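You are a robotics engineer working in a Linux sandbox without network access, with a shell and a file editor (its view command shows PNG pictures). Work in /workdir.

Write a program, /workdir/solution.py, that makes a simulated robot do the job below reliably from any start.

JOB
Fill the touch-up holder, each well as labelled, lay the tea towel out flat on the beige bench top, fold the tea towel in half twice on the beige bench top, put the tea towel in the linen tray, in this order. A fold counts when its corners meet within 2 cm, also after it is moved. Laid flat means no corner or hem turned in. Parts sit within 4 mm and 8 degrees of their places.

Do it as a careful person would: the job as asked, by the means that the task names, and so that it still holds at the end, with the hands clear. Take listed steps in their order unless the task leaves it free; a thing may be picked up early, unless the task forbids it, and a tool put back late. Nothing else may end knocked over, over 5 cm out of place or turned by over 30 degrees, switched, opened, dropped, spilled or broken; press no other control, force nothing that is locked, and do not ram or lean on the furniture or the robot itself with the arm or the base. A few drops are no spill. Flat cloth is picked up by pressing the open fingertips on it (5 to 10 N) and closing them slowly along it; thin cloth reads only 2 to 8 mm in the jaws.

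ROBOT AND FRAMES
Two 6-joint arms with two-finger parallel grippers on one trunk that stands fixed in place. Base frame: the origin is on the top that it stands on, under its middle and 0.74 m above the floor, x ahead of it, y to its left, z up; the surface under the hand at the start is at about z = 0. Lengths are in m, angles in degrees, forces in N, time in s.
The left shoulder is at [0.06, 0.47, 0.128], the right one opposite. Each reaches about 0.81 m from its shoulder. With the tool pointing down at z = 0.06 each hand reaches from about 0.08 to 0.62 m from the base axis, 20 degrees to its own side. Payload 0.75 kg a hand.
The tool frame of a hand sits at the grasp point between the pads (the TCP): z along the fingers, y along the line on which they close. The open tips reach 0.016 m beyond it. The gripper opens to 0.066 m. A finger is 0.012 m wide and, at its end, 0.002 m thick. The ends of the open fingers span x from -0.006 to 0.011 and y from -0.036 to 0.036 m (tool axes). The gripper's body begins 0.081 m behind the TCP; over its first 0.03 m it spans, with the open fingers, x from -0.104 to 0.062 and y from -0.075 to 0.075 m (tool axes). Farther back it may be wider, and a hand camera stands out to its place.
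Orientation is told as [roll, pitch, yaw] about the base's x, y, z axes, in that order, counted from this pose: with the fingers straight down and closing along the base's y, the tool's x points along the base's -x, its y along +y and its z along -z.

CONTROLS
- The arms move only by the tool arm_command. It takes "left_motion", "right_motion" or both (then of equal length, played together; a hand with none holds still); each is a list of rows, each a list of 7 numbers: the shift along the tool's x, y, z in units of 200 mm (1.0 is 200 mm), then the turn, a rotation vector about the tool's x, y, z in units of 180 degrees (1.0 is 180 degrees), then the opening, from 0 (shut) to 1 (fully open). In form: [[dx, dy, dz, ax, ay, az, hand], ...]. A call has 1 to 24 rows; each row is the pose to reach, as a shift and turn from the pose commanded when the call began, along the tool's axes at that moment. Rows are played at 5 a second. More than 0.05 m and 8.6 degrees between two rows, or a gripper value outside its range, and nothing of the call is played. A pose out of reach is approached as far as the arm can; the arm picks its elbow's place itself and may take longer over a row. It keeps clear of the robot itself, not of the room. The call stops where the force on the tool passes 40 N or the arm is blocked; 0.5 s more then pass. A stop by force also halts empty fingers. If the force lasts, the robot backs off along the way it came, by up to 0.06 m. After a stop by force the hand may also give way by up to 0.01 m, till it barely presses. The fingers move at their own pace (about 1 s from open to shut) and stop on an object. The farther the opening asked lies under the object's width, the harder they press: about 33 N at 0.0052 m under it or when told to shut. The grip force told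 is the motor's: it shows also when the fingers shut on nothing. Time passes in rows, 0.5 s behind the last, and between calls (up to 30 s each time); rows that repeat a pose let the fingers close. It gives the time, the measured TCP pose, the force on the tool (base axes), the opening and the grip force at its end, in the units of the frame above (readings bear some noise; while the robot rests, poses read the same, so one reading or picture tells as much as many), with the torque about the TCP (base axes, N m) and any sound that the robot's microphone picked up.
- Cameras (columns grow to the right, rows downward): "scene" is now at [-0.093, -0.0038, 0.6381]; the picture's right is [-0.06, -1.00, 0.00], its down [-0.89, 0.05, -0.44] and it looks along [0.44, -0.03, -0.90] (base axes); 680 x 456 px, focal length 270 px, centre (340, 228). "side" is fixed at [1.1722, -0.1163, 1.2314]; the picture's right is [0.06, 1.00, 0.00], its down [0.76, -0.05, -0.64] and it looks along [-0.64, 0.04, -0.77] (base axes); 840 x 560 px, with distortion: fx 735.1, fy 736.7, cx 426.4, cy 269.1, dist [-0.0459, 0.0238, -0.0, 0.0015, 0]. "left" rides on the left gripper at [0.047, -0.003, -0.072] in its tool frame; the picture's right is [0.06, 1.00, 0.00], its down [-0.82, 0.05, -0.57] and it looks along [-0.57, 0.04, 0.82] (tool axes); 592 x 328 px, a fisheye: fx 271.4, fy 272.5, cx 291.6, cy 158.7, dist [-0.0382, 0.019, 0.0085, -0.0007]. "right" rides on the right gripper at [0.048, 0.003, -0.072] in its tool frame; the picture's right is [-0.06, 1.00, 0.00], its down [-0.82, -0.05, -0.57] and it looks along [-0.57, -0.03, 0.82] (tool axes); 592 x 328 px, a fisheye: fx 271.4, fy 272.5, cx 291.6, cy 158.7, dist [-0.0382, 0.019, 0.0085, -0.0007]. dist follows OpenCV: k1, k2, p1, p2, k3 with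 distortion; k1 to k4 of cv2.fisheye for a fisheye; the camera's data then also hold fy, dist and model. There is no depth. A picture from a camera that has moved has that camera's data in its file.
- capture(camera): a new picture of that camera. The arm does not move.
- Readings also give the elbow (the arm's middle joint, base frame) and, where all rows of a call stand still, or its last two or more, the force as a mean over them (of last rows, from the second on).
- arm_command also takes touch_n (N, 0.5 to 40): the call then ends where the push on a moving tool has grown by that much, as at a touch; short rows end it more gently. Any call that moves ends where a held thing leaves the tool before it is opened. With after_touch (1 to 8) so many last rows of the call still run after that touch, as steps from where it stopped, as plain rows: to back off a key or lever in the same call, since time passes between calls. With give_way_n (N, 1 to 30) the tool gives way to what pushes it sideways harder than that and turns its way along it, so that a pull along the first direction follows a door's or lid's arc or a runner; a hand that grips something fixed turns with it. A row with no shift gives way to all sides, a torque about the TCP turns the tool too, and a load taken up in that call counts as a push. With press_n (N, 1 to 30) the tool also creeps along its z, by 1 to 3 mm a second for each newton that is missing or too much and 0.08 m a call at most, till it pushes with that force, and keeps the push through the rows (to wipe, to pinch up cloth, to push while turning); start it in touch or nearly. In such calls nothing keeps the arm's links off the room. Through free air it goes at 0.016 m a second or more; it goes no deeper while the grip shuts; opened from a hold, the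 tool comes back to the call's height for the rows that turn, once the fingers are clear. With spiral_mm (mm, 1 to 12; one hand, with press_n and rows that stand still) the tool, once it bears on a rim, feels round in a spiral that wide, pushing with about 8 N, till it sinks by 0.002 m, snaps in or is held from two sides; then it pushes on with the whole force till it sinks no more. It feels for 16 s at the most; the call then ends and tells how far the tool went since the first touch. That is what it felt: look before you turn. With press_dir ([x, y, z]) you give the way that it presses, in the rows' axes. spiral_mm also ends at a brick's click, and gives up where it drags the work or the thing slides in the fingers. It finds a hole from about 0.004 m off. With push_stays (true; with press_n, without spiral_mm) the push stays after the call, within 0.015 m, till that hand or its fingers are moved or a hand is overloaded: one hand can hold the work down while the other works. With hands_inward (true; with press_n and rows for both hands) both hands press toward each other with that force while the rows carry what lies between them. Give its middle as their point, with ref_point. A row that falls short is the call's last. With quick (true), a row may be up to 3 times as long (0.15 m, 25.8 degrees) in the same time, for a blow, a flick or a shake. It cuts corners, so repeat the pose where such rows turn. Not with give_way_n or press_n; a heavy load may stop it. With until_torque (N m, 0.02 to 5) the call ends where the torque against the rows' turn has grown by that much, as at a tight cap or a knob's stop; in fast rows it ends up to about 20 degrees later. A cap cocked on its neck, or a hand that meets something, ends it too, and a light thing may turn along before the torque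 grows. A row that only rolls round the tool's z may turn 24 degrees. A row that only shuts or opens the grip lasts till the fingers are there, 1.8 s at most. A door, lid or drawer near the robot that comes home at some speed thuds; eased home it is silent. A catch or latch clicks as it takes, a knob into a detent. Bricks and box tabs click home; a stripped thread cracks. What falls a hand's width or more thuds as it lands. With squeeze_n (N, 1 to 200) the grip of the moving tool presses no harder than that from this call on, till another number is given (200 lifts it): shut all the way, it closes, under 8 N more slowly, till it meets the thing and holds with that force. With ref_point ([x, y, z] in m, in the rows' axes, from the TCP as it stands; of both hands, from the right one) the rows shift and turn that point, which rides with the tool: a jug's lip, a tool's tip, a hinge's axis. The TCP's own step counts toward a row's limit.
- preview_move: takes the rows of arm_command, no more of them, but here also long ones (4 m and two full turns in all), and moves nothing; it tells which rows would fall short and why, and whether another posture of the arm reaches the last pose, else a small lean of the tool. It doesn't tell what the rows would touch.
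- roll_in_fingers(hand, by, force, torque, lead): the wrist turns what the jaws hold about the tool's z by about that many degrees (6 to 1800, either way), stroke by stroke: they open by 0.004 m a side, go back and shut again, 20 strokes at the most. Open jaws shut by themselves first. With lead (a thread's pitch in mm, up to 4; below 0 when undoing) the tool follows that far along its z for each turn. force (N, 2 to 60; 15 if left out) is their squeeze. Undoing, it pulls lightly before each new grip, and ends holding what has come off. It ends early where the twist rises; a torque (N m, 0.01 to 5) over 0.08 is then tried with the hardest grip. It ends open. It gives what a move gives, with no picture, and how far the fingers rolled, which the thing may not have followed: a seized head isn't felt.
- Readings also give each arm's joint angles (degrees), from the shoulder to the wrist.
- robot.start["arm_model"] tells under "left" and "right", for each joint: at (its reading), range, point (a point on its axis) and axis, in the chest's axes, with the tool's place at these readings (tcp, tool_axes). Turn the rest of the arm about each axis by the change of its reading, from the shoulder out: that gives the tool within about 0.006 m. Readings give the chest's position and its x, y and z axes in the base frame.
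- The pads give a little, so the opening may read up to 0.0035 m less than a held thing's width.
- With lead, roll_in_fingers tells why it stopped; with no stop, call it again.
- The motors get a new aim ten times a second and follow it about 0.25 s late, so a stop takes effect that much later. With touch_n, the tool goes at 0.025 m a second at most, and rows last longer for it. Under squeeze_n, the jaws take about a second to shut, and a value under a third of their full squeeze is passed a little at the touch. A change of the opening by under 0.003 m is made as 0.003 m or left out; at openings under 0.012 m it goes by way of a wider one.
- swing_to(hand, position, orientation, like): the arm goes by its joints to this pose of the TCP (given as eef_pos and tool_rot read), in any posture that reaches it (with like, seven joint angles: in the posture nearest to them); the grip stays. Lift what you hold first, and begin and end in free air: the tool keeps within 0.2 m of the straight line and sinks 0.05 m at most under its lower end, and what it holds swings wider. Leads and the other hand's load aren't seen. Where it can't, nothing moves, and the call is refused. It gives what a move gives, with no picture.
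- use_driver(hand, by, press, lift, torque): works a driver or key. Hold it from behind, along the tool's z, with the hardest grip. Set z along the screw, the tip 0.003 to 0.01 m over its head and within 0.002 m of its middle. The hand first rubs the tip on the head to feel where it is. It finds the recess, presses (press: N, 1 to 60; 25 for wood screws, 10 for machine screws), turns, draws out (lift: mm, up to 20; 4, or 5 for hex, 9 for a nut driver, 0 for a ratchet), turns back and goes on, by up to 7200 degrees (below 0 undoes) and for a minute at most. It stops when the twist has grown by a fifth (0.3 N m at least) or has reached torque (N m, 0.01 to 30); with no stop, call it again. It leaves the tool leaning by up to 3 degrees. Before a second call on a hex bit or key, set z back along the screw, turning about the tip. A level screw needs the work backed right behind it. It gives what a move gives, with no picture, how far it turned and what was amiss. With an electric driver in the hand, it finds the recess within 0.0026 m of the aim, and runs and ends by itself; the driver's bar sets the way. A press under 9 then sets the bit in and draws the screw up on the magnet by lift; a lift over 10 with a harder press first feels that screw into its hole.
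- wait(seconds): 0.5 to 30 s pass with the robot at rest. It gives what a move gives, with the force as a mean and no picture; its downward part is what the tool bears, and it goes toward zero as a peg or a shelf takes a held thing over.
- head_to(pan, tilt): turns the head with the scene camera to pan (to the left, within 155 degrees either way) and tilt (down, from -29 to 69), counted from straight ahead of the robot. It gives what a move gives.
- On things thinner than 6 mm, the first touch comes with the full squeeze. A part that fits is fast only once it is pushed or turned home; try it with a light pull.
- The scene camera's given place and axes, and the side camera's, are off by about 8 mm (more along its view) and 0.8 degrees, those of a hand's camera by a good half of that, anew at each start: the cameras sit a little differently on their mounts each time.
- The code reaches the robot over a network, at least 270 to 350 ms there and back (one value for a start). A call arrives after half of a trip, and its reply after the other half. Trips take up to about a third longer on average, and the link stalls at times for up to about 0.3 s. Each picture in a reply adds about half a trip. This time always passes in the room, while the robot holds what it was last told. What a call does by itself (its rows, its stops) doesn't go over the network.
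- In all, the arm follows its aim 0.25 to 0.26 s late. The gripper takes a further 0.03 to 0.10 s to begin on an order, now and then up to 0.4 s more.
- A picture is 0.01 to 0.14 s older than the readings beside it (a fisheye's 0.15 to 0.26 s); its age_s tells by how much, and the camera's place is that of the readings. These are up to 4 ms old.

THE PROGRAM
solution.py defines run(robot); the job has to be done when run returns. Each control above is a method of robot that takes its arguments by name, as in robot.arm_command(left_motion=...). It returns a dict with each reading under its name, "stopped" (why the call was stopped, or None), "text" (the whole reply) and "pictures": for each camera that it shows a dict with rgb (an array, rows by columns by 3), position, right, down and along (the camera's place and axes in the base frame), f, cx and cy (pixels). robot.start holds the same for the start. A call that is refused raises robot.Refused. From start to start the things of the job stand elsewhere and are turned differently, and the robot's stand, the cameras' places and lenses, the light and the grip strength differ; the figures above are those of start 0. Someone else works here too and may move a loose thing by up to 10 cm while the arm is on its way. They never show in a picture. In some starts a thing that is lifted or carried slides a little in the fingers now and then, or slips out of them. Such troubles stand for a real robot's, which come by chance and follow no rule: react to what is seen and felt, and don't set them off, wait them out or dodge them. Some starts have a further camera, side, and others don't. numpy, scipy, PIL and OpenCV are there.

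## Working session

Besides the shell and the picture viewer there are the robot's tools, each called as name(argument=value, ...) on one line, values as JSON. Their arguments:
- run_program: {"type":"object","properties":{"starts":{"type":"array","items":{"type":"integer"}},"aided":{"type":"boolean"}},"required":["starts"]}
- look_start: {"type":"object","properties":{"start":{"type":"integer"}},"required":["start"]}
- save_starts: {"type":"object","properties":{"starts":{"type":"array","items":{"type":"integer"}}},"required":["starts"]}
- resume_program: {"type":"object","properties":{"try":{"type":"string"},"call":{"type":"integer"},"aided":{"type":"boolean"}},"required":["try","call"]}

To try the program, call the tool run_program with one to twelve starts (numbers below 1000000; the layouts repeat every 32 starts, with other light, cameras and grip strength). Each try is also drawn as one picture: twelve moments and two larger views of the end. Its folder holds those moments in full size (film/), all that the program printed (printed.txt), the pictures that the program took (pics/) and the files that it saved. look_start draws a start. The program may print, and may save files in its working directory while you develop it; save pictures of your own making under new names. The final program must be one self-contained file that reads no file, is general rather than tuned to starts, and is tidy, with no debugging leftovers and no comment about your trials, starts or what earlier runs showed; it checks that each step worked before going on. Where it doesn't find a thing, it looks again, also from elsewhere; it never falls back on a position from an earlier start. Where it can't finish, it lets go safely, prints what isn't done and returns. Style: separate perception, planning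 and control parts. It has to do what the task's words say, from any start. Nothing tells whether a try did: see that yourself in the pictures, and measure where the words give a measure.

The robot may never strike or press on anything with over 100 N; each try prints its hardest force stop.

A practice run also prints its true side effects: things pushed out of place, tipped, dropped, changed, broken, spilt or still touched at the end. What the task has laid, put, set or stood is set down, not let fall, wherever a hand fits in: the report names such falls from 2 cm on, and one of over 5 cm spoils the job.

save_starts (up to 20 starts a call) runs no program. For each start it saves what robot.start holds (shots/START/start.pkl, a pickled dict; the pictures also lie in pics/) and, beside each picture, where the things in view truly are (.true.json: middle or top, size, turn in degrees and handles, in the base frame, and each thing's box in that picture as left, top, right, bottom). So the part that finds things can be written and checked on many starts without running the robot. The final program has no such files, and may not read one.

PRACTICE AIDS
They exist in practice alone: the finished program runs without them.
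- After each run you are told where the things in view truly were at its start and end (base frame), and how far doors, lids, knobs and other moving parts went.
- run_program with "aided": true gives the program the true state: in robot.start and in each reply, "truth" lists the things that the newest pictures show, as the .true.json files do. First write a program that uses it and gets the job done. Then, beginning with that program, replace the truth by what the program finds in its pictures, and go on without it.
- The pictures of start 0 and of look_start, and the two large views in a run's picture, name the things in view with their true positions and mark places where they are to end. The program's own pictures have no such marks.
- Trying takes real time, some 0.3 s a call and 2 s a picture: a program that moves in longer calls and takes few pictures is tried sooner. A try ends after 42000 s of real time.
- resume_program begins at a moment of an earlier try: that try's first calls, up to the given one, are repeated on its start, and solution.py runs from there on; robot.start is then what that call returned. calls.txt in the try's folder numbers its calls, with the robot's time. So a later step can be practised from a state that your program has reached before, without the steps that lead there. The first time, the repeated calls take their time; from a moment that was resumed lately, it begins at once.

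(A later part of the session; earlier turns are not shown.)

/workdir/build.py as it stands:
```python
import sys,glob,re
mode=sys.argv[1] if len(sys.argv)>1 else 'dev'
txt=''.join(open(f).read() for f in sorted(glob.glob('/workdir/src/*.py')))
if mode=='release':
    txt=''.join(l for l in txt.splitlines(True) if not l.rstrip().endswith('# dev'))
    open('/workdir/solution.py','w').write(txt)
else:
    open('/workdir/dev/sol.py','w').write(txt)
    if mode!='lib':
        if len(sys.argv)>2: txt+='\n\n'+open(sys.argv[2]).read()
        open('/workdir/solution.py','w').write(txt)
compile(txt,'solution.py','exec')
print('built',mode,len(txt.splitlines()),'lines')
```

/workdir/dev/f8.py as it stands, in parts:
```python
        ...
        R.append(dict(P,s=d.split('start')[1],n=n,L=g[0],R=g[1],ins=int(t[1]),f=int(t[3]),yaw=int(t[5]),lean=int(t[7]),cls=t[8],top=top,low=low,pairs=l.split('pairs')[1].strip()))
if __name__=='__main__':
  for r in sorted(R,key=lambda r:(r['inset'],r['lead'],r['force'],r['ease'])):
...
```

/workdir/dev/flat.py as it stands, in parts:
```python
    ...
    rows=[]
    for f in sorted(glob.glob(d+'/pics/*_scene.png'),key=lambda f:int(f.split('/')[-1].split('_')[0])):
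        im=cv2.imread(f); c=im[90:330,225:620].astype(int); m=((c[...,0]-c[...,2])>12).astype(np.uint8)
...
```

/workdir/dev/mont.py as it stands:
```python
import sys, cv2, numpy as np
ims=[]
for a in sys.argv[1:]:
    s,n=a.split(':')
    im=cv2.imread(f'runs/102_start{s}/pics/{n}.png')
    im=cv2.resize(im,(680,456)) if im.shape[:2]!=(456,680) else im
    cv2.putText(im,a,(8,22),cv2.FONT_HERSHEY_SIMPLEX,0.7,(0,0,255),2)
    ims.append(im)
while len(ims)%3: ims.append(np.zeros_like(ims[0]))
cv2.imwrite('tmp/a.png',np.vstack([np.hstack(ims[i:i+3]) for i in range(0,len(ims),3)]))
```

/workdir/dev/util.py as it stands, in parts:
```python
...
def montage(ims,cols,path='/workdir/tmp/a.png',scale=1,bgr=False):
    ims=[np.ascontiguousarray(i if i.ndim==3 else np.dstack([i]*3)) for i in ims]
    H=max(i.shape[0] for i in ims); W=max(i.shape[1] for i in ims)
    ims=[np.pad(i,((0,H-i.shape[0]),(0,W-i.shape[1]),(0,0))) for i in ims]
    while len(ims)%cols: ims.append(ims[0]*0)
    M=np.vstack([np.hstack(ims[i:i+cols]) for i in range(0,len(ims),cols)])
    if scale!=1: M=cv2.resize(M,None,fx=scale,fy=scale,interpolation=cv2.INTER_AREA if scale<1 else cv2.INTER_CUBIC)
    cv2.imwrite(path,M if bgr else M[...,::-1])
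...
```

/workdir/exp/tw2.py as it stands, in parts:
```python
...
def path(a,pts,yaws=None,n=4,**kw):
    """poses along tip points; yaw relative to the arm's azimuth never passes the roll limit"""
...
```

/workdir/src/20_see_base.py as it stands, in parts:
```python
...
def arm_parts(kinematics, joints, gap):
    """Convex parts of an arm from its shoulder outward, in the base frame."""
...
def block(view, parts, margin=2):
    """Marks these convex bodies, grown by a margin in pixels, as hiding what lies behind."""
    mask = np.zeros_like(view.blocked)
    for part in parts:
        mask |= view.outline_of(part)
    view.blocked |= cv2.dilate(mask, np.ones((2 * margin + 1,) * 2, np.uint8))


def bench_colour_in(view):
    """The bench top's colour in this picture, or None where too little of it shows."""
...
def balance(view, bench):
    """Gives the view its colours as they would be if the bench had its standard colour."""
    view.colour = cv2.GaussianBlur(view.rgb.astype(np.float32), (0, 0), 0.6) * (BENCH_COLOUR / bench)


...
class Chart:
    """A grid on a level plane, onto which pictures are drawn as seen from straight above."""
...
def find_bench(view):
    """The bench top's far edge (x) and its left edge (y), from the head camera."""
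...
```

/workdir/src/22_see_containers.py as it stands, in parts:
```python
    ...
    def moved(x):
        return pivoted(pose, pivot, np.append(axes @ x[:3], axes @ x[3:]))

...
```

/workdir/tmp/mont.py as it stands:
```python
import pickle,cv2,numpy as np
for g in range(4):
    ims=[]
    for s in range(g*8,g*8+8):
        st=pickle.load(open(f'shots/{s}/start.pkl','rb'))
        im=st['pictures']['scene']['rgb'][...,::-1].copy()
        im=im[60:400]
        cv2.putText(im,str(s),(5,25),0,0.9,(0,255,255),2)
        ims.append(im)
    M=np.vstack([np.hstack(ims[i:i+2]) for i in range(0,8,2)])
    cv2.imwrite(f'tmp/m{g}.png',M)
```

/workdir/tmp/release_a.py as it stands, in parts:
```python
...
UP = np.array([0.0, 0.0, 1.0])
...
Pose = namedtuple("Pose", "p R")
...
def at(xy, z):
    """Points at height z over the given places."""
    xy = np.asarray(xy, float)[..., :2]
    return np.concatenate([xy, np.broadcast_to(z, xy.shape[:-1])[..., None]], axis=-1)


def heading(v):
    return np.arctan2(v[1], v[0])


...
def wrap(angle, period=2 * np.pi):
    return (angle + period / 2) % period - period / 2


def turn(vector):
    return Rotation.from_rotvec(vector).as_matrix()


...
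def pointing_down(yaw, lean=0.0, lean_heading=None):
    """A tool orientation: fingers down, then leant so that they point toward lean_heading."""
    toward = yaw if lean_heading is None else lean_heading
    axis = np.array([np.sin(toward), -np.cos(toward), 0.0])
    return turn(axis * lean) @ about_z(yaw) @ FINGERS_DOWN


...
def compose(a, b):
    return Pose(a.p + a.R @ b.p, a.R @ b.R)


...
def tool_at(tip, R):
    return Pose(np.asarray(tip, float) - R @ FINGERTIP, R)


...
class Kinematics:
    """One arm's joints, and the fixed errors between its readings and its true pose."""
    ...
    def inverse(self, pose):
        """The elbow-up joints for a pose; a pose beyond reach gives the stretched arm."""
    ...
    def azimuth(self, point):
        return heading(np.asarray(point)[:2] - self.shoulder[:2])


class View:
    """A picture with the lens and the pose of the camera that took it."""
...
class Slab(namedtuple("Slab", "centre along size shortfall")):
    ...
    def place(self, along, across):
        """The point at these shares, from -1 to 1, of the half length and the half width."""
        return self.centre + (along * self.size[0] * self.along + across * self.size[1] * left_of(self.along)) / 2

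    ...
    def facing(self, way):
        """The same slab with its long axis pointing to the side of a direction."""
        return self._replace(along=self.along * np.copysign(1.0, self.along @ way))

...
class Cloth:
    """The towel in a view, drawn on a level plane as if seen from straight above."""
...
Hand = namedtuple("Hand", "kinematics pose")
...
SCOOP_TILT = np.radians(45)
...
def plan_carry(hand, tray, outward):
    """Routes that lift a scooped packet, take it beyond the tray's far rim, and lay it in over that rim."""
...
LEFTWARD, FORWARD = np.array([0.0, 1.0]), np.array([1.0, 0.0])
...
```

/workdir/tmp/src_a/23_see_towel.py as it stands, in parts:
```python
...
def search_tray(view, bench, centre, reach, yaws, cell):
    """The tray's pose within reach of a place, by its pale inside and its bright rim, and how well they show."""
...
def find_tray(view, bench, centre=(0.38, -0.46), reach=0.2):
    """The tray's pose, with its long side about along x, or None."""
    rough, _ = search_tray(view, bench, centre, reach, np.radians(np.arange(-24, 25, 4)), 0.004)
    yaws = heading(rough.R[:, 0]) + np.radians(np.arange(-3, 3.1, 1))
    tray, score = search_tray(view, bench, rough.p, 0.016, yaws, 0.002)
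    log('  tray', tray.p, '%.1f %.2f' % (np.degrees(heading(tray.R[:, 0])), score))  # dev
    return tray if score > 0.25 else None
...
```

```bash
cd /workdir && cat src/41_control_cloth.py; sed -n 262,330p src/52_towel.py
```

```text
# ======================================================================================
# Control: touching, pinching and laying cloth
# ======================================================================================

EMPTY_GAP = 0.0009
SHUT_GAP = 0.00025


class Dangling(Trouble):
    """The towel has come to hang from one hand."""

    def __init__(self, why, arm):
        super().__init__(why)
        self.arm = arm


class ClothHands:
    """The moves of the two hands on cloth."""

    def __init__(self, rig):
        self.rig, self.room = rig, None
        self.deep_holds, self.have_held = set(), set()

    @staticmethod
    def hand(arm):
        return Hand(arm.kinematics, arm.aim)

    def both(self):
        return [self.hand(arm) for arm in self.rig.arms]

    def go_to(self, arm, goal, gap):
        """Takes an empty hand to a pose: over the bench if it points down, or else by its joints."""
        if max(arm.aim.R[2, 2], goal.R[2, 2]) > -0.35:
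            route = arc(arm.kinematics, arm.aim, goal, 10)
        else:
            route = plan_transfer(self.room, self.hand(arm), goal, max(gap, arm.gap), self.hand(self.rig.other(arm)))
        stopped = self.rig.move(arm, *route, gap=gap, rest=2)
        self.rig.regain_command(arm)
        if stopped:
            raise Trouble(f"the {arm.side} arm was stopped on its way")

    def park(self, *arms):
        for arm in sorted(arms, key=lambda arm: arm.kinematics.mirror * arm.tip[1]):
            goal = parking_pose(arm.kinematics)
            if self.room and length(arm.aim.p - goal.p) > 0.03:
                self.go_to(arm, goal, FULL_GAP)

    def clear_away(self):
        """Parks both hands, after feeling that the towel does not cling to those that have held it."""
        arms = [arm for arm in self.rig.arms if arm in self.have_held]
        if arms:
            self.rise(arms, max(0.12 - min(tip_of(arm.aim)[2] for arm in arms), 0.01))
            self.rig.grip(arms, 0.0)
            self.rig.grip(arms, 0.0, rows=2)
            log('  CLING', [arm.gap for arm in arms])  # dev
        for arm in arms:
            if arm.gap > 2 * SHUT_GAP:
                raise Dangling("the towel clings to a finger", arm)
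            self.have_held.remove(arm)
        self.park(*self.rig.arms)

    def rise(self, arms, height):
        self.rig.travel({arm: [moved(arm.aim, height * UP)] for arm in arms}, speed=0.1, rest=1)
        for arm in arms:
            self.rig.regain_command(arm)

    # Taking hold

    def touch(self, arm, goal):
        """Comes down from over the goal till the fingertips bear."""
        self.rig.home_in(arm, moved(goal, 0.018 * UP), speed=0.05)
        self.rig.home_in(arm, moved(goal, -0.012 * UP), touch_n=5)

    def press(self, arm, force, tilt=0.0):
        """Presses the fingertips down, after tilting the line between them by an angle; the push stays."""
        goal = pivoted(arm.command, tip_of(arm.command), np.append(np.zeros(3), tilt * self.tilt_axis(arm.command)))
        self.rig.play({arm: [goal] * 3}, {arm: [arm.told_gap] * 3}, press_n=force, press_dir=arm.down, push_stays=True)

    @staticmethod
    def tilt_axis(pose):
        return unit(np.cross(pose.R[:, 1], UP))

    def level(self, arm, force):
        """Presses, and tilts the hand till both fingertips bear about alike."""
        step, limits, nudge = 0.0, {}, np.radians(0.35)
        hist = []  # dev
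        for attempt in range(7):
            self.press(arm, force, step)
            tilt = np.arcsin(arm.pose.R[2, 1])
            lopsided = -(arm.torque @ self.tilt_axis(arm.pose)) / max(arm.force[2], 3.0) / (arm.gap / 2)
            hist.append('%.2f/%.2f/%.0f' % (np.degrees(tilt), lopsided, arm.force[2]))  # dev
            side, step = np.sign(lopsided), 0.0
            if abs(lopsided) < 0.5:
                if arm.force[2] <= 0.5 * force:
                    continue
                if abs(tilt) < 0.02:
                    break
            limits[side] = tilt
            if len(limits) == 2:
                step = -side * np.clip(np.ptp(list(limits.values())) / 2, 0.002, 0.008)
            else:
                step = -side * max(tilt * side + 0.5 * nudge, nudge * (1 + 0.5 * attempt))
        log('   level', arm.side, *hist, 'at', arm.tip)  # dev

    def gather(self, arms, force, gap=0.0, lead=0.0):
        """Closes the fingers slowly to a gap while they press on the cloth, those of a second hand some way behind."""
        self.deep_holds -= set(arms)
        self.have_held |= set(arms)
        for _ in range(5):
            course = np.append(np.arange(arms[-1].gap + lead - 0.004, gap, -0.004), gap)
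            gaps = {arm: np.clip(course - ahead, gap, max(arm.gap, gap)) for arm, ahead in zip(arms, (lead, 0.0))}
            way = dict(press_dir=arms[0].down) if len(arms) == 1 else {}
            stopped = self.rig.play({arm: [arm.command] * len(course) for arm in arms}, gaps, press_n=force, **way)
            if not stopped and max(arm.gap for arm in arms) < gap + 0.01:
                return

    def shut_on_ridge(self, arms):
        """Raises the pressing fingertips till they are just clear, and shuts them on the ridge between them."""
        clear = {arm: arm.tip[2] + 0.002 for arm in arms}
        for step in [0.012] + 8 * [0.004]:
            low = [arm for arm in arms if arm.tip[2] < clear[arm]]
            if low:
                self.rig.travel({arm: [moved(arm.aim, step * UP)] for arm in low}, speed=0.06)
                log('   ease', *[((arm.tip - at(np.zeros(2), clear[arm] - 0.002)) * 1000).round(1) for arm in arms], [arm.force[2] for arm in arms])  # dev
        self.rig.grip(arms, 0.0, rows=6)
        self.rig.grip(arms, 0.0, rows=2)

    def catch(self, arm, dangle):
        """Comes up round a hanging corner and shuts the fingertips on it; backs off open if they took nothing."""
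        under, around = (level_pose(arm.kinematics, point, 0.004)
                         for point in ((dangle.tip + dangle.middle) / 2 - 0.034 * UP, dangle.middle + 0.006 * UP))
        before = moved(under, -0.1 * under.R[:, 2])
        if min(self.room.for_hand(arm.kinematics, pose, FULL_GAP) for pose in (before, under)) < 0.02:
            return False
        for goal, speed in ((before, 0.2), (under, 0.12), (around, 0.08), (around, 0.08)):
            self.rig.home_in(arm, goal, speed=speed)
        log('   catch miss', ((arm.pose.p - around.p) @ around.R * 1000).round())  # dev
        self.rig.grip([arm], 0.0)
        self.rig.grip([arm], 0.0, rows=2)
        if arm.gap < EMPTY_GAP:
            self.rig.grip([arm], FULL_GAP)
            self.rig.home_in(arm, before, speed=0.15)
            return False
        self.deep_holds.add(arm)
        self.have_held.add(arm)
        return True

    # Moving with the cloth

    def check_carried(self, arms, stopped):
        """Cloth that is held behind the fingertips may not show in their gap."""
        holding = [arm for arm in arms if arm.gap > SHUT_GAP or arm in self.deep_holds]
        if not holding:
            raise Trouble("the towel slipped out of the fingers")
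        if len(holding) < len(arms):
            raise Dangling("the towel slipped out of one hand", holding[0])
        if stopped:
            raise Trouble("an arm was stopped with the towel")

    def carry(self, routes, speed, rest=0):
        """Takes holding hands along their routes."""
        self.check_carried(routes, self.rig.travel(routes, speed=speed, rest=rest))

    def carry_pair(self, routes, speed, rest=0):
        self.carry(dict(zip(self.rig.arms, routes)), speed, rest)

    def lay(self, routes):
        """Takes holding hands through their poses one by one, making up for how far they sag."""
        for poses in zip(*routes.values()):
            sags = [np.clip(arm.aim.p[2] - arm.pose.p[2], -0.005, 0.035) for arm in routes]
            steps = {arm: [moved(pose, sag * UP)] for arm, pose, sag in zip(routes, poses, sags)}
            stopped = self.rig.travel(steps, speed=0.08)
            if stopped and max(arm.tip[2] for arm in routes) < 0.065:
                return
            self.check_carried(routes, stopped)
            log('     lay', *[(arm.tip * 1000).round() for arm in routes], 'want z %.0f' % (tip_of(poses[0])[2] * 1000), *[arm.gap for arm in routes])  # dev

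    def pull_taut(self, step, longest, ease=0.002):
        """Draws the holding hands apart till the cloth holds them back, and eases off; returns their span."""
        left, right = self.rig.arms
        lags = []
        spans = []  # dev
        while length(left.tip - right.tip) < longest and len(lags) < 25:
            outward = at(unit((left.tip - right.tip)[:2]), 0.0)
            self.carry_pair([[moved(left.aim, step * outward)], [moved(right.aim, -step * outward)]], 0.03, rest=1)
            lags.append((left.command.p - left.read.p - right.command.p + right.read.p) @ outward)
            spans.append(length(left.tip - right.tip))  # dev
            if len(lags) > 2 and lags[-1] - min(lags[1:][-5:]) > 0.9 * step:
                self.carry_pair([[moved(left.aim, -ease * outward)], [moved(right.aim, ease * outward)]], 0.03)
                break
        log('   pull', np.round(spans, 3), np.round(lags, 4) * 1000, left.gap, right.gap)  # dev
        return length(left.tip - right.tip)

    def slide(self, routes, force):
        """Sets shut fingers on the cloth at the start of their routes and drags it along."""
        for arm, route in routes.items():
            self.go_to(arm, moved(route[0], HOVER * UP), 0.0)
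        for arm, route in routes.items():
            self.touch(arm, route[0])
        misses = {arm: arm.tip - tip_of(route[0]) for arm, route in routes.items()}
        for poses in list(zip(*routes.values()))[1:]:
            steps = {arm: [moved(pose, at(misses[arm], arm.tip[2] - tip_of(pose)[2]))]
                     for arm, pose in zip(routes, poses)}
            if self.rig.travel(steps, speed=0.06, press_n=force):
                raise Trouble("an arm was stopped while it slid the towel")
            log('   slide', *[((arm.tip - tip_of(pose)) * 1000).round() for arm, pose in zip(routes, poses)], *[arm.force for arm in routes])  # dev
        self.rise(list(routes), 0.04)

    def scoop(self, arm, scoop):
        """Slides the lower finger under a fold's edge and shuts the upper one onto it."""
        self.go_to(arm, moved(scoop.before, HOVER * UP), SCOOP_GAP)
        self.touch(arm, scoop.before)
        self.rig.grip([arm], SCOOP_GAP, rows=3, press_n=2, press_dir=arm.down)
        shares = np.arange(1, 9) / 8
        ahead = at(scoop.under.p - arm.pose.p, 0.0)
        self.rig.play({arm: [moved(arm.command, share * ahead) for share in shares]}, {arm: [SCOOP_GAP] * 8},
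                      press_n=2, press_dir=arm.down)
        log('   under', ((arm.pose.p - scoop.under.p) * 1000).round(1))  # dev
        self.rig.play({arm: [moved(arm.command, share * (scoop.shut.p - scoop.under.p)) for share in shares]},
                      {arm: SCOOP_GAP * (1 - shares)})
        self.rig.grip([arm], 0.0, rows=3)
        self.deep_holds.discard(arm)
        self.have_held.add(arm)

    # Letting go

    def let_go(self, arms):
        self.rig.grip(arms, RELEASE_GAP, rows=4)
        self.rise(arms, 0.08)

    def spill_corners(self, releases):
        """Lets go of pinched corners so that they open on the lower finger and are then stroked outward."""
        self.lay({arm: [release.leant] * 2 for arm, release in releases.items()})
        side_shot(self.rig, 'leant')  # dev
        routes = {arm: [moved(arm.aim, shift) for shift in release.shifts] for arm, release in releases.items()}
        self.rig.travel(routes, speed=0.03, gap=RELEASE_GAP)
        self.rise(list(releases), 0.06)

    def slip_off(self, arm, aside=0.0):
        """Lets go of a fold's edge that lies on the bench, and draws the fingers out of it."""
        self.rig.regain_command(arm)
        self.rig.move(arm, moved(arm.aim, 0.012 * UP), speed=0.01, gap=0.04)
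        self.rig.move(arm, moved(arm.aim, aside - 0.04 * arm.aim.R[:, 2]), speed=0.04, rest=1)

    def give_up_hold(self):
        """Lowers whatever the hands still hold onto the lane, well back from the far edge, and lets go."""
        shut = [arm for arm in self.rig.arms if arm.told_gap == 0]
        routes = {}
        self.park(*(arm for arm in self.rig.arms if shut and arm not in shut and arm.tip[2] > 0.1))
        for arm in shut:
            if arm.tip[2] > 0.06:
                self.rig.regain_command(arm)
                lane = self.room.lane
                place = (0.22, np.clip(arm.tip[1], lane - 0.19, lane + 0.18))
                routes[arm] = holding_route(self.hand(arm), [at(place, max(0.7 * arm.tip[2], 0.06)), at(place, 0.05)])
        if routes:
            self.rig.travel(routes, speed=0.12)
        if shut:
            self.rig.travel({arm: [moved(arm.aim, 0.012 * UP)] for arm in shut}, speed=0.01, gap=0.04)
        low = [arm for arm in self.rig.arms if arm.tip[2] < 0.08 or arm in shut]
        if low:
            self.rise(low, 0.05)
            if pose and plan_look(arm.kinematics, hands.room, at(tip.p, 0.0), yaw_of(pose.R), TIP_DISTANCE):
                tip = self.watch.tip_closely(arm, tip, yaw_of(pose.R))
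                pose = self.pinch_pose(arm, tip, pinch, exactly)
            if pose is None:
                raise Trouble("the towel's corner is out of reach")
            hands.go_to(arm, moved(pose, HOVER * UP), pinch.gap)
            hands.touch(arm, pose)
            if exactly:
                hands.level(arm, pinch.press)
            hands.gather([arm], pinch.press)
            hands.rise([arm], 0.03)
            log('  TAKE', arm.side, pinch, 'gap', arm.gap, 'lean %.0f' % np.degrees(np.arccos(-pose.R[2, 2])))  # dev
            if arm.gap > EMPTY_GAP:
                return
        raise Trouble("the towel's corner could not be pinched")

    # Opening up

    def open_up(self, arm):
        """Passes the towel that a hand holds to and fro by its lowest corner, and lays it down by a diagonal."""
        print("Opening the towel up.")
        hands = self.hands
        self.lays, self.took_far, self.tucked = 0, False, set()
        hands.park(self.rig.other(arm))
        for diagonal in (0.43, 0.385, 0.375, 0.36, 0.34):
            span = self.take_lowest(arm)
            hands.carry_pair(plan_spread(hands.room, hands.both(), span - 0.015), speed=0.2, rest=2)
            side_shot(self.rig, 'spread')  # dev
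            if span > diagonal or self.rig.other(arm).gap < SHUT_GAP:
                self.draw_onto_bench(np.array([0.19, hands.room.lane + 0.02]))
                return hands.let_go(self.rig.arms)
            self.drop_end(arm)
            arm = self.rig.other(arm)
        raise Trouble("no two opposite corners of the towel were found")

    def first_tip(self, cloth):
        """A hand and a tip that sticks out toward the robot; of a heap, another one each time.

        A towel that lies spread is taken from the other side, which turns it round.
        """
        def within_reach(option):
            return self.pinch_pose(*option, self.EAR_PINCHES[0], False)

        middle = cloth.points.mean(axis=0)
        options = []
        for tip in sorted(cloth.tips(), key=lambda tip: 0.3 * tip.p[0] - length(tip.p - middle)):
            nearer, other = sorted(self.rig.arms, key=lambda arm: length(tip.p - arm.kinematics.shoulder[:2]))
            if cloth.area > SPREAD_AREA and within_reach((other, tip)):
                return other, tip
            options += itertools.islice(filter(within_reach, [(nearer, tip), (other, tip)]), 1)
        if not options:
            raise Trouble("no corner of the towel is within reach")
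        self.openings += 1
        return options[(self.openings - 1) % len(options) % 3]

    def take_lowest(self, holder):
        """Lets the towel hang from one hand and takes its lowest corner with the other; returns the length between."""
        hands, taker = self.hands, self.rig.other(holder)
        hands.carry({holder: plan_hoist(hands.hand(holder))}, speed=0.2)
        for _ in range(4):
            dangle = self.watch.dangle(taker, holder.tip)
            hands.check_carried([holder], None)
            side_shot(self.rig, 'hang')  # dev
            if dangle and hands.catch(taker, dangle):
                side_shot(self.rig, 'caught'); log('  CAUGHT', taker.side, taker.gap, 'span %.3f' % length(holder.tip - taker.pose.p), 'corner in tool', (min(corners() - taker.pose.p, key=length) @ taker.pose.R * 1000).round(), 'holder', (length(corners() - holder.tip) * 1000).round())  # dev
                return length(holder.tip - taker.pose.p)
            log('  MISSED')  # dev
            hands.carry({holder: [tool_at(tip_of(holder.aim), holder.aim.R @ about_z(0.8))]}, speed=0.2)
        raise Trouble("the hanging towel's corner could not be taken")
```

```bash
cd /workdir && grep -n "def find_tray" -A8 src/23_see_towel.py && python3 build.py lib && cat > dev/t110.py <<'EOF'
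from util import *
import os
def load(f):
    d=json.load(open(f.replace('.png','.json'))); d['rgb']=cv2.imread(f)[...,::-1].copy()
    v=View(d)
    dark=(v.rgb.astype(int).max(axis=2)<75)&(np.ptp(v.rgb.astype(int),axis=2)<14)
    dark=cv2.morphologyEx(dark.astype(np.uint8),cv2.MORPH_OPEN,np.ones((5,5)))
    return v,dark
for d in sorted(glob.glob('/workdir/runs/102_*')):
    fs=sorted(glob.glob(d+'/pics/*_scene.png'),key=lambda f:int(os.path.basename(f).split('_')[0]))
    v,_=load(fs[2]); b=bench_colour_in(v); balance(v,b); bench=find_bench(v)
    pairs=[(fs[-3],fs[-2])]
    if d.endswith('103'): pairs.append((d+'/pics/585_scene.png',d+'/pics/598_scene.png'))
    for f0,f1 in pairs:
        v0,_=load(f0); balance(v0,b); t0=find_tray(v0,bench)
        out=[]
        for grow in (7,15,23,31):
            v1,dark=load(f1); balance(v1,b); v1.blocked|=cv2.dilate(dark,np.ones((grow,grow),np.uint8))
            rough,_=search_tray(v1,bench,(0.4,-0.45),0.2,np.radians(np.arange(-24,25,4)),0.004)
            t,s=search_tray(v1,bench,rough.p,0.016,heading(rough.R[:,0])+np.radians(np.arange(-3,3.1,1)),0.002)
            _,so=search_tray(v1,bench,t0.p,0.006,heading(t0.R[:,0])+np.radians(np.arange(-1,1.1,1)),0.002)
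            out.append('%s %.0f s%.2f old%.2f'%(((t.p-t0.p)[:2]*1000).round(),np.degrees(heading(t.R[:,0])-heading(t0.R[:,0])),s,so))
        print(d[-3:],os.path.basename(f1),' | '.join(out))
EOF
cd dev && python3 t110.py 2>&1 | grep -v "^ *[0-9.]* *tray\|tray \["
```

```text
289:def find_tray(view, bench, centre=(0.38, -0.46), reach=0.2):
290-    """The tray's pose, with its long side about along x, or None."""
291-    rough, _ = search_tray(view, bench, centre, reach, np.radians(np.arange(-24, 25, 4)), 0.004)
292-    yaws = heading(rough.R[:, 0]) + np.radians(np.arange(-3, 3.1, 1))
293-    tray, score = search_tray(view, bench, rough.p, 0.016, yaws, 0.002)
294-    log('  tray', tray.p, '%.1f %.2f' % (np.degrees(heading(tray.R[:, 0])), score))  # dev
295-    return tray if score > 0.25 else None
296-def draw_cloth(cloth, tips=(), slab=None, marks=(), size=360):  # dev
297-    im = np.clip(cloth.colours, 0, 255).astype(np.uint8).copy(); im[cloth.mask ^ ndimage.binary_erosion(cloth.mask)] = (255, 0, 0)  # dev
built lib 3329 lines
100 683_scene.png [0. 0.] 0 s0.48 old0.48 | [0. 0.] 0 s0.45 old0.45 | [0. 0.] 0 s0.41 old0.41 | [0. 0.] 0 s0.36 old0.36
101 517_scene.png [0. 2.] 0 s0.36 old0.36 | [0. 2.] 0 s0.31 old0.31 | [ 0. 12.] -1 s0.26 old0.25 | [ 0. 12.] -1 s0.20 old0.18
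102 1479_scene.png [0. 0.] 0 s0.44 old0.44 | [0. 2.] 0 s0.38 old0.38 | [ 0. 14.] 0 s0.33 old0.33 | [ 2. 14.] 0 s0.28 old0.27
103 1009_scene.png [-14.  12.] 0 s0.38 old0.31 | [-14.  12.] 0 s0.34 old0.25 | [-14.  12.] 0 s0.28 old0.19 | [-14.  12.] 0 s0.22 old0.14
103 598_scene.png [-14.  12.] 0 s0.37 old0.30 | [-14.  12.] 0 s0.33 old0.24 | [-14.  12.] 0 s0.27 old0.19 | [-14.  28.] 0 s0.21 old0.15
104 1002_scene.png [ 8. -6.] 1 s0.40 old0.37 | [ 8. -6.] 1 s0.38 old0.34 | [ 8. -6.] 1 s0.32 old0.27 | [ 8. -6.] 1 s0.27 old0.21
105 864_scene.png [ 0. 12.] 0 s0.33 old0.31 | [ 0. 12.] 0 s0.28 old0.25 | [ 0. 12.] 0 s0.23 old0.19 | [-12.  12.] 0 s0.16 old0.12
106 727_scene.png [-2. 10.] 0 s0.35 old0.33 | [-2. 10.] 0 s0.32 old0.30 | [-14.  10.] 1 s0.27 old0.24 | [-14.  10.] 1 s0.21 old0.18
107 666_scene.png [-2.  4.] 1 s0.36 old0.36 | [-2.  4.] 1 s0.34 old0.34 | [-2.  4.] 1 s0.31 old0.31 | [-2.  4.] 1 s0.28 old0.28
108 635_scene.png [2. 8.] 0 s0.26 old0.25 | [2. 8.] 0 s0.22 old0.21 | [-34.   8.] 0 s0.12 old0.11 | [-34.  26.] 1 s0.08 old0.06
109 835_scene.png [0. 0.] 0 s0.34 old0.34 | [0. 0.] 0 s0.28 old0.28 | [0. 0.] 0 s0.24 old0.24 | [-12.   0.] 0 s0.18 old0.15
110 692_scene.png [-2.  0.] 1 s0.44 old0.44 | [-2.  0.] 1 s0.39 old0.39 | [-2.  0.] 1 s0.36 old0.36 | [-2.  0.] 1 s0.31 old0.31
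111 577_scene.png [ 0. 10.] 0 s0.29 old0.28 | [ 0. 10.] 0 s0.25 old0.23 | [ 0. 10.] 0 s0.19 old0.16 | [-10.   8.] -1 s0.14 old0.11
```

```bash
cd /workdir && python3 dev/mont.py 103:587_right 103:589_right 103:618_right 103:998_right 103:1000_right 103:1028_right; sed -n 534,568p runs/102_start103/calls.txt | tr '\n' ';'; echo; tail -36 runs/102_start103/calls.txt | tr '\n' ';'; ls runs/102_start103/film
```

```text
534 994.3 s capture;535 999.0 s arm_command;536 999.3 s capture;537 1003.2 s arm_command;538 1003.6 s capture;539 1008.3 s arm_command;540 1009.6 s arm_command;541 1011.5 s arm_command;542 1013.0 s arm_command;543 1015.4 s arm_command;544 1017.9 s arm_command;545 1020.4 s arm_command;546 1024.8 s arm_command;547 1025.2 s capture;548 1029.6 s arm_command;549 1033.6 s arm_command;550 1035.1 s arm_command;551 1036.8 s arm_command;552 1038.3 s arm_command;553 1039.9 s arm_command;554 1041.3 s arm_command;555 1042.8 s arm_command;556 1044.7 s arm_command;557 1046.3 s arm_command;558 1047.5 s swing_to;559 1049.7 s arm_command;560 1052.0 s arm_command;561 1053.5 s arm_command;562 1054.9 s arm_command;563 1056.2 s arm_command;564 1059.4 s arm_command;565 1059.8 s capture;566 1063.4 s arm_command;567 1063.8 s capture;568 1065.7 s arm_command;
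936 1793.4 s arm_command;937 1797.3 s arm_command;938 1797.6 s capture;939 1802.1 s arm_command;940 1802.5 s capture;941 1806.4 s arm_command;942 1806.7 s capture;943 1811.5 s arm_command;944 1812.7 s arm_command;945 1814.9 s arm_command;946 1816.3 s arm_command;947 1818.7 s arm_command;948 1821.2 s arm_command;949 1823.5 s arm_command;950 1828.1 s arm_command;951 1828.4 s capture;952 1834.4 s arm_command;953 1836.1 s arm_command;954 1838.0 s arm_command;955 1839.6 s arm_command;956 1841.3 s arm_command;957 1842.7 s arm_command;958 1844.2 s arm_command;959 1846.0 s arm_command;960 1847.7 s arm_command;961 1848.8 s swing_to;962 1851.0 s arm_command;963 1853.3 s arm_command;964 1854.7 s arm_command;965 1856.3 s arm_command;966 1857.6 s arm_command;967 1861.3 s arm_command;968 1861.7 s capture;969 1866.2 s arm_command;970 1866.6 s capture;971 1870.4 s arm_command;00_0s.png
01_71s.png
02_148s.png
03_294s.png
04_536s.png
05_722s.png
06_982s.png
07_1241s.png
08_1513s.png
09_1656s.png
10_1798s.png
11_1871s.png
```

View /workdir/tmp/a.png

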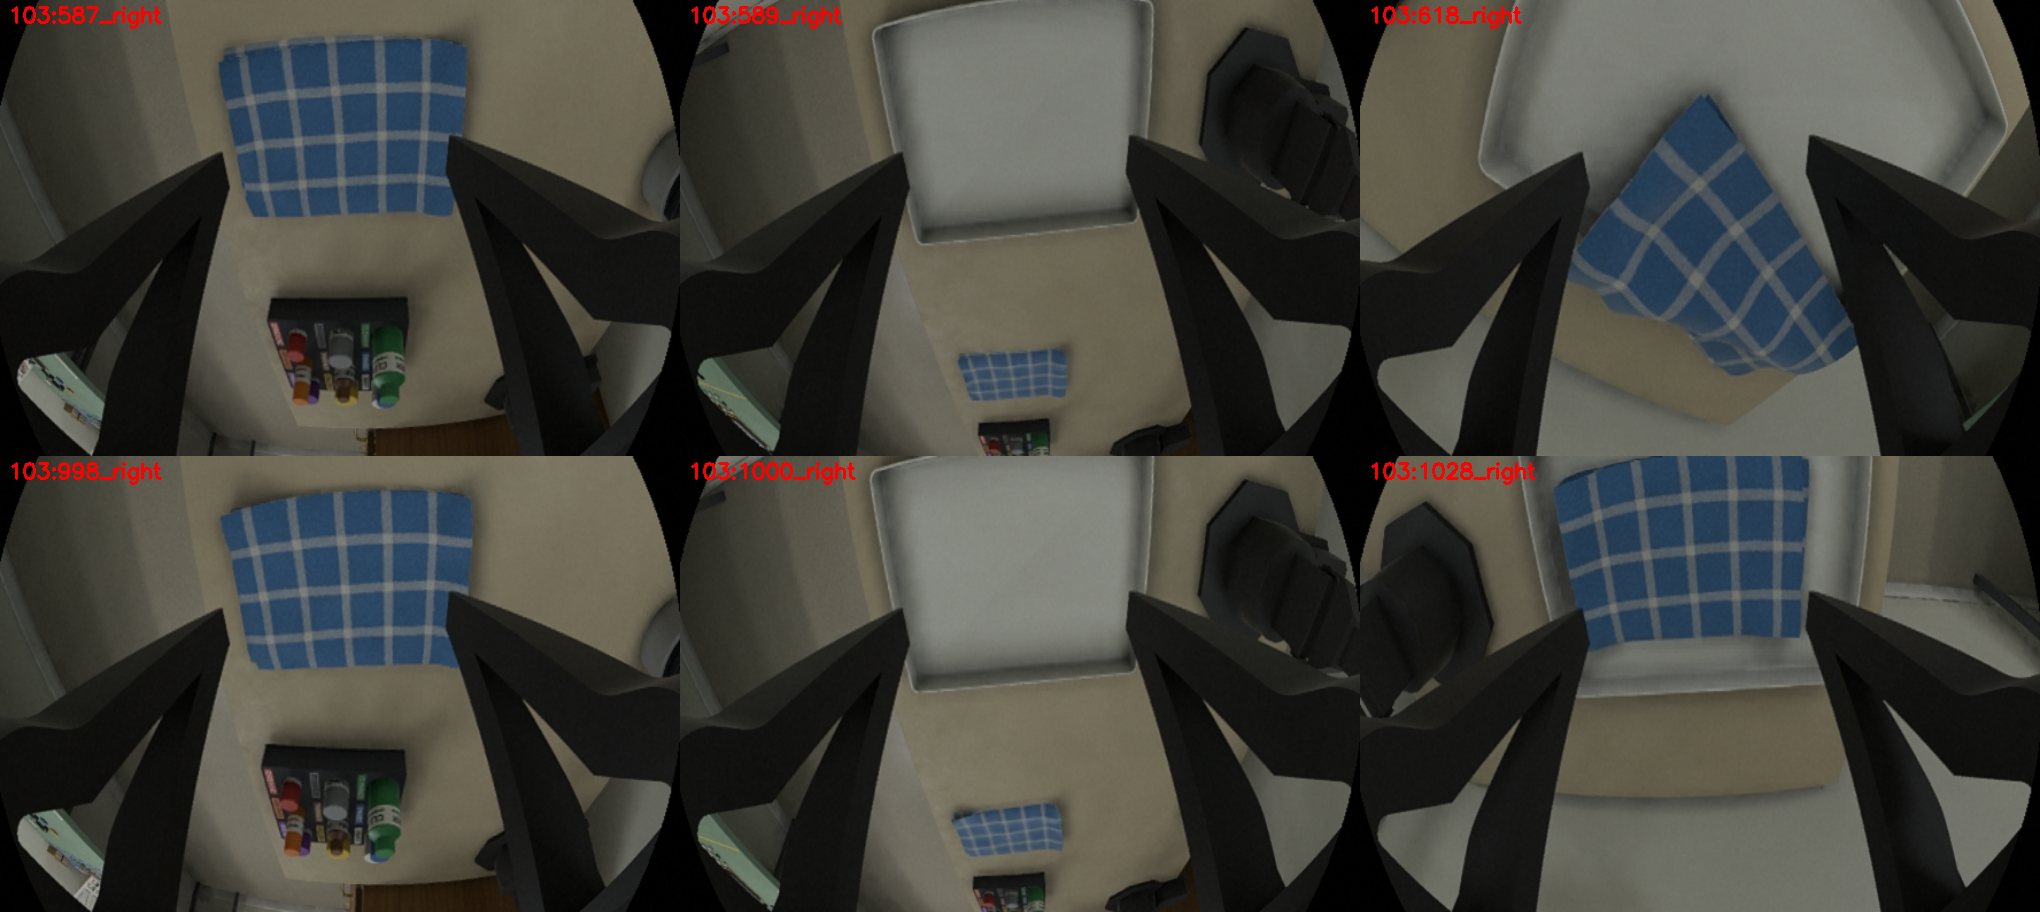

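```bash
cd /workdir && cat > dev/t111.py <<'EOF'
from util import *
import os, sol
sol.log=lambda *a,**k:None
def load(f):
    d=json.load(open(f.replace('.png','.json'))); d['rgb']=cv2.imread(f)[...,::-1].copy()
    return View(d)
K=Kinematics('right'); rng=np.random.default_rng(0)
def lifted_parts(slab,tray):
    outward=-slab.along; nose=slab.place(-1,0)
    yaw = min((heading(outward) + side * np.pi / 2 for side in (-1, 1)), key=lambda yaw: abs(wrap(yaw - K.azimuth(nose))))
    R = pointing_down(yaw, SCOOP_TILT, heading(-outward))
    pose=plan_carry(Hand(K,tool_at(at(nose-0.022*outward,0.002),R)),tray,outward)[0][-1]
    return arm_parts(K,K.inverse(moved(pose,-0.01*UP)),0.005)
if __name__=='__main__':
  for d in sorted(glob.glob('/workdir/runs/102_*'+sys.argv[1])):
    fs=sorted(glob.glob(d+'/pics/*_scene.png'),key=lambda f:int(os.path.basename(f).split('_')[0]))
    v=load(fs[2]); b=bench_colour_in(v); balance(v,b); bench=find_bench(v)
    pairs=[(fs[-3],fs[-2])]
    if d.endswith('103'): pairs.append((d+'/pics/585_scene.png',d+'/pics/598_scene.png'))
    for f0,f1 in pairs:
        out=[]
        for k in range(8):
            m=Pose(rng.normal(0,[0.005,0.005,0.012]),turn(rng.normal(0,0.008,3)))
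            v0=load(f0); v0.pose=compose(v0.given,m); balance(v0,b); t0=find_tray(v0,bench)
            slab=Cloth(v0,Chart((0.1,-0.25),(0.66,0.1),0.002)).slab().facing(FORWARD)
            v1=load(f1); v1.pose=v0.pose; balance(v1,b); block(v1,lifted_parts(slab,t0))
            rough,_=search_tray(v1,bench,(0.38,-0.46),0.2,np.radians(np.arange(-24,25,4)),0.004)
            t,s=search_tray(v1,bench,rough.p,0.016,heading(rough.R[:,0])+np.radians(np.arange(-3,3.1,1)),0.002)
            _,so=search_tray(v1,bench,t0.p,0.006,heading(t0.R[:,0])+np.radians(np.arange(-1,1.1,1)),0.002)
            out.append('%s %.0f s%.2f o%.2f'%(((t.p-t0.p)[:2]*1000).round(),np.degrees(heading(t.R[:,0])-heading(t0.R[:,0])),s,so))
        print(d[-3:],os.path.basename(f1),t0.p.round(3),' | '.join(out))
  im=v1.rgb.copy(); im[v1.blocked>0]=im[v1.blocked>0]//2+np.array([100,0,0],np.uint8); montage([im],1,scale=2)
EOF
cd dev && python3 t111.py 103
```

```text
103 1009_scene.png [ 0.412 -0.462  0.   ] [  54. -122.] -20 s0.27 o0.05 | [  66. -126.] -20 s0.23 o0.12 | [  16. -112.] -21 s0.32 o0.04 | [  20. -108.] -20 s0.29 o0.02 | [  70. -130.] -20 s0.25 o0.10 | [  18. -108.] -20 s0.32 o0.01 | [  -4. -104.] -18 s0.33 o0.07 | [-14.  10.] 0 s0.19 o0.15
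103 598_scene.png [ 0.396 -0.446  0.   ] [0. 8.] 0 s0.18 o0.18 | [   2. -100.] -18 s0.35 o0.08 | [  46. -116.] -19 s0.21 o0.08 | [0. 2.] 1 s0.20 o0.20 | [-232.   -8.] 3 s0.18 o0.13 | [-14.   8.] 0 s0.16 o0.13 | [ -2. -98.] -19 s0.31 o0.05 | [  60. -120.] -19 s0.18 o0.13
```

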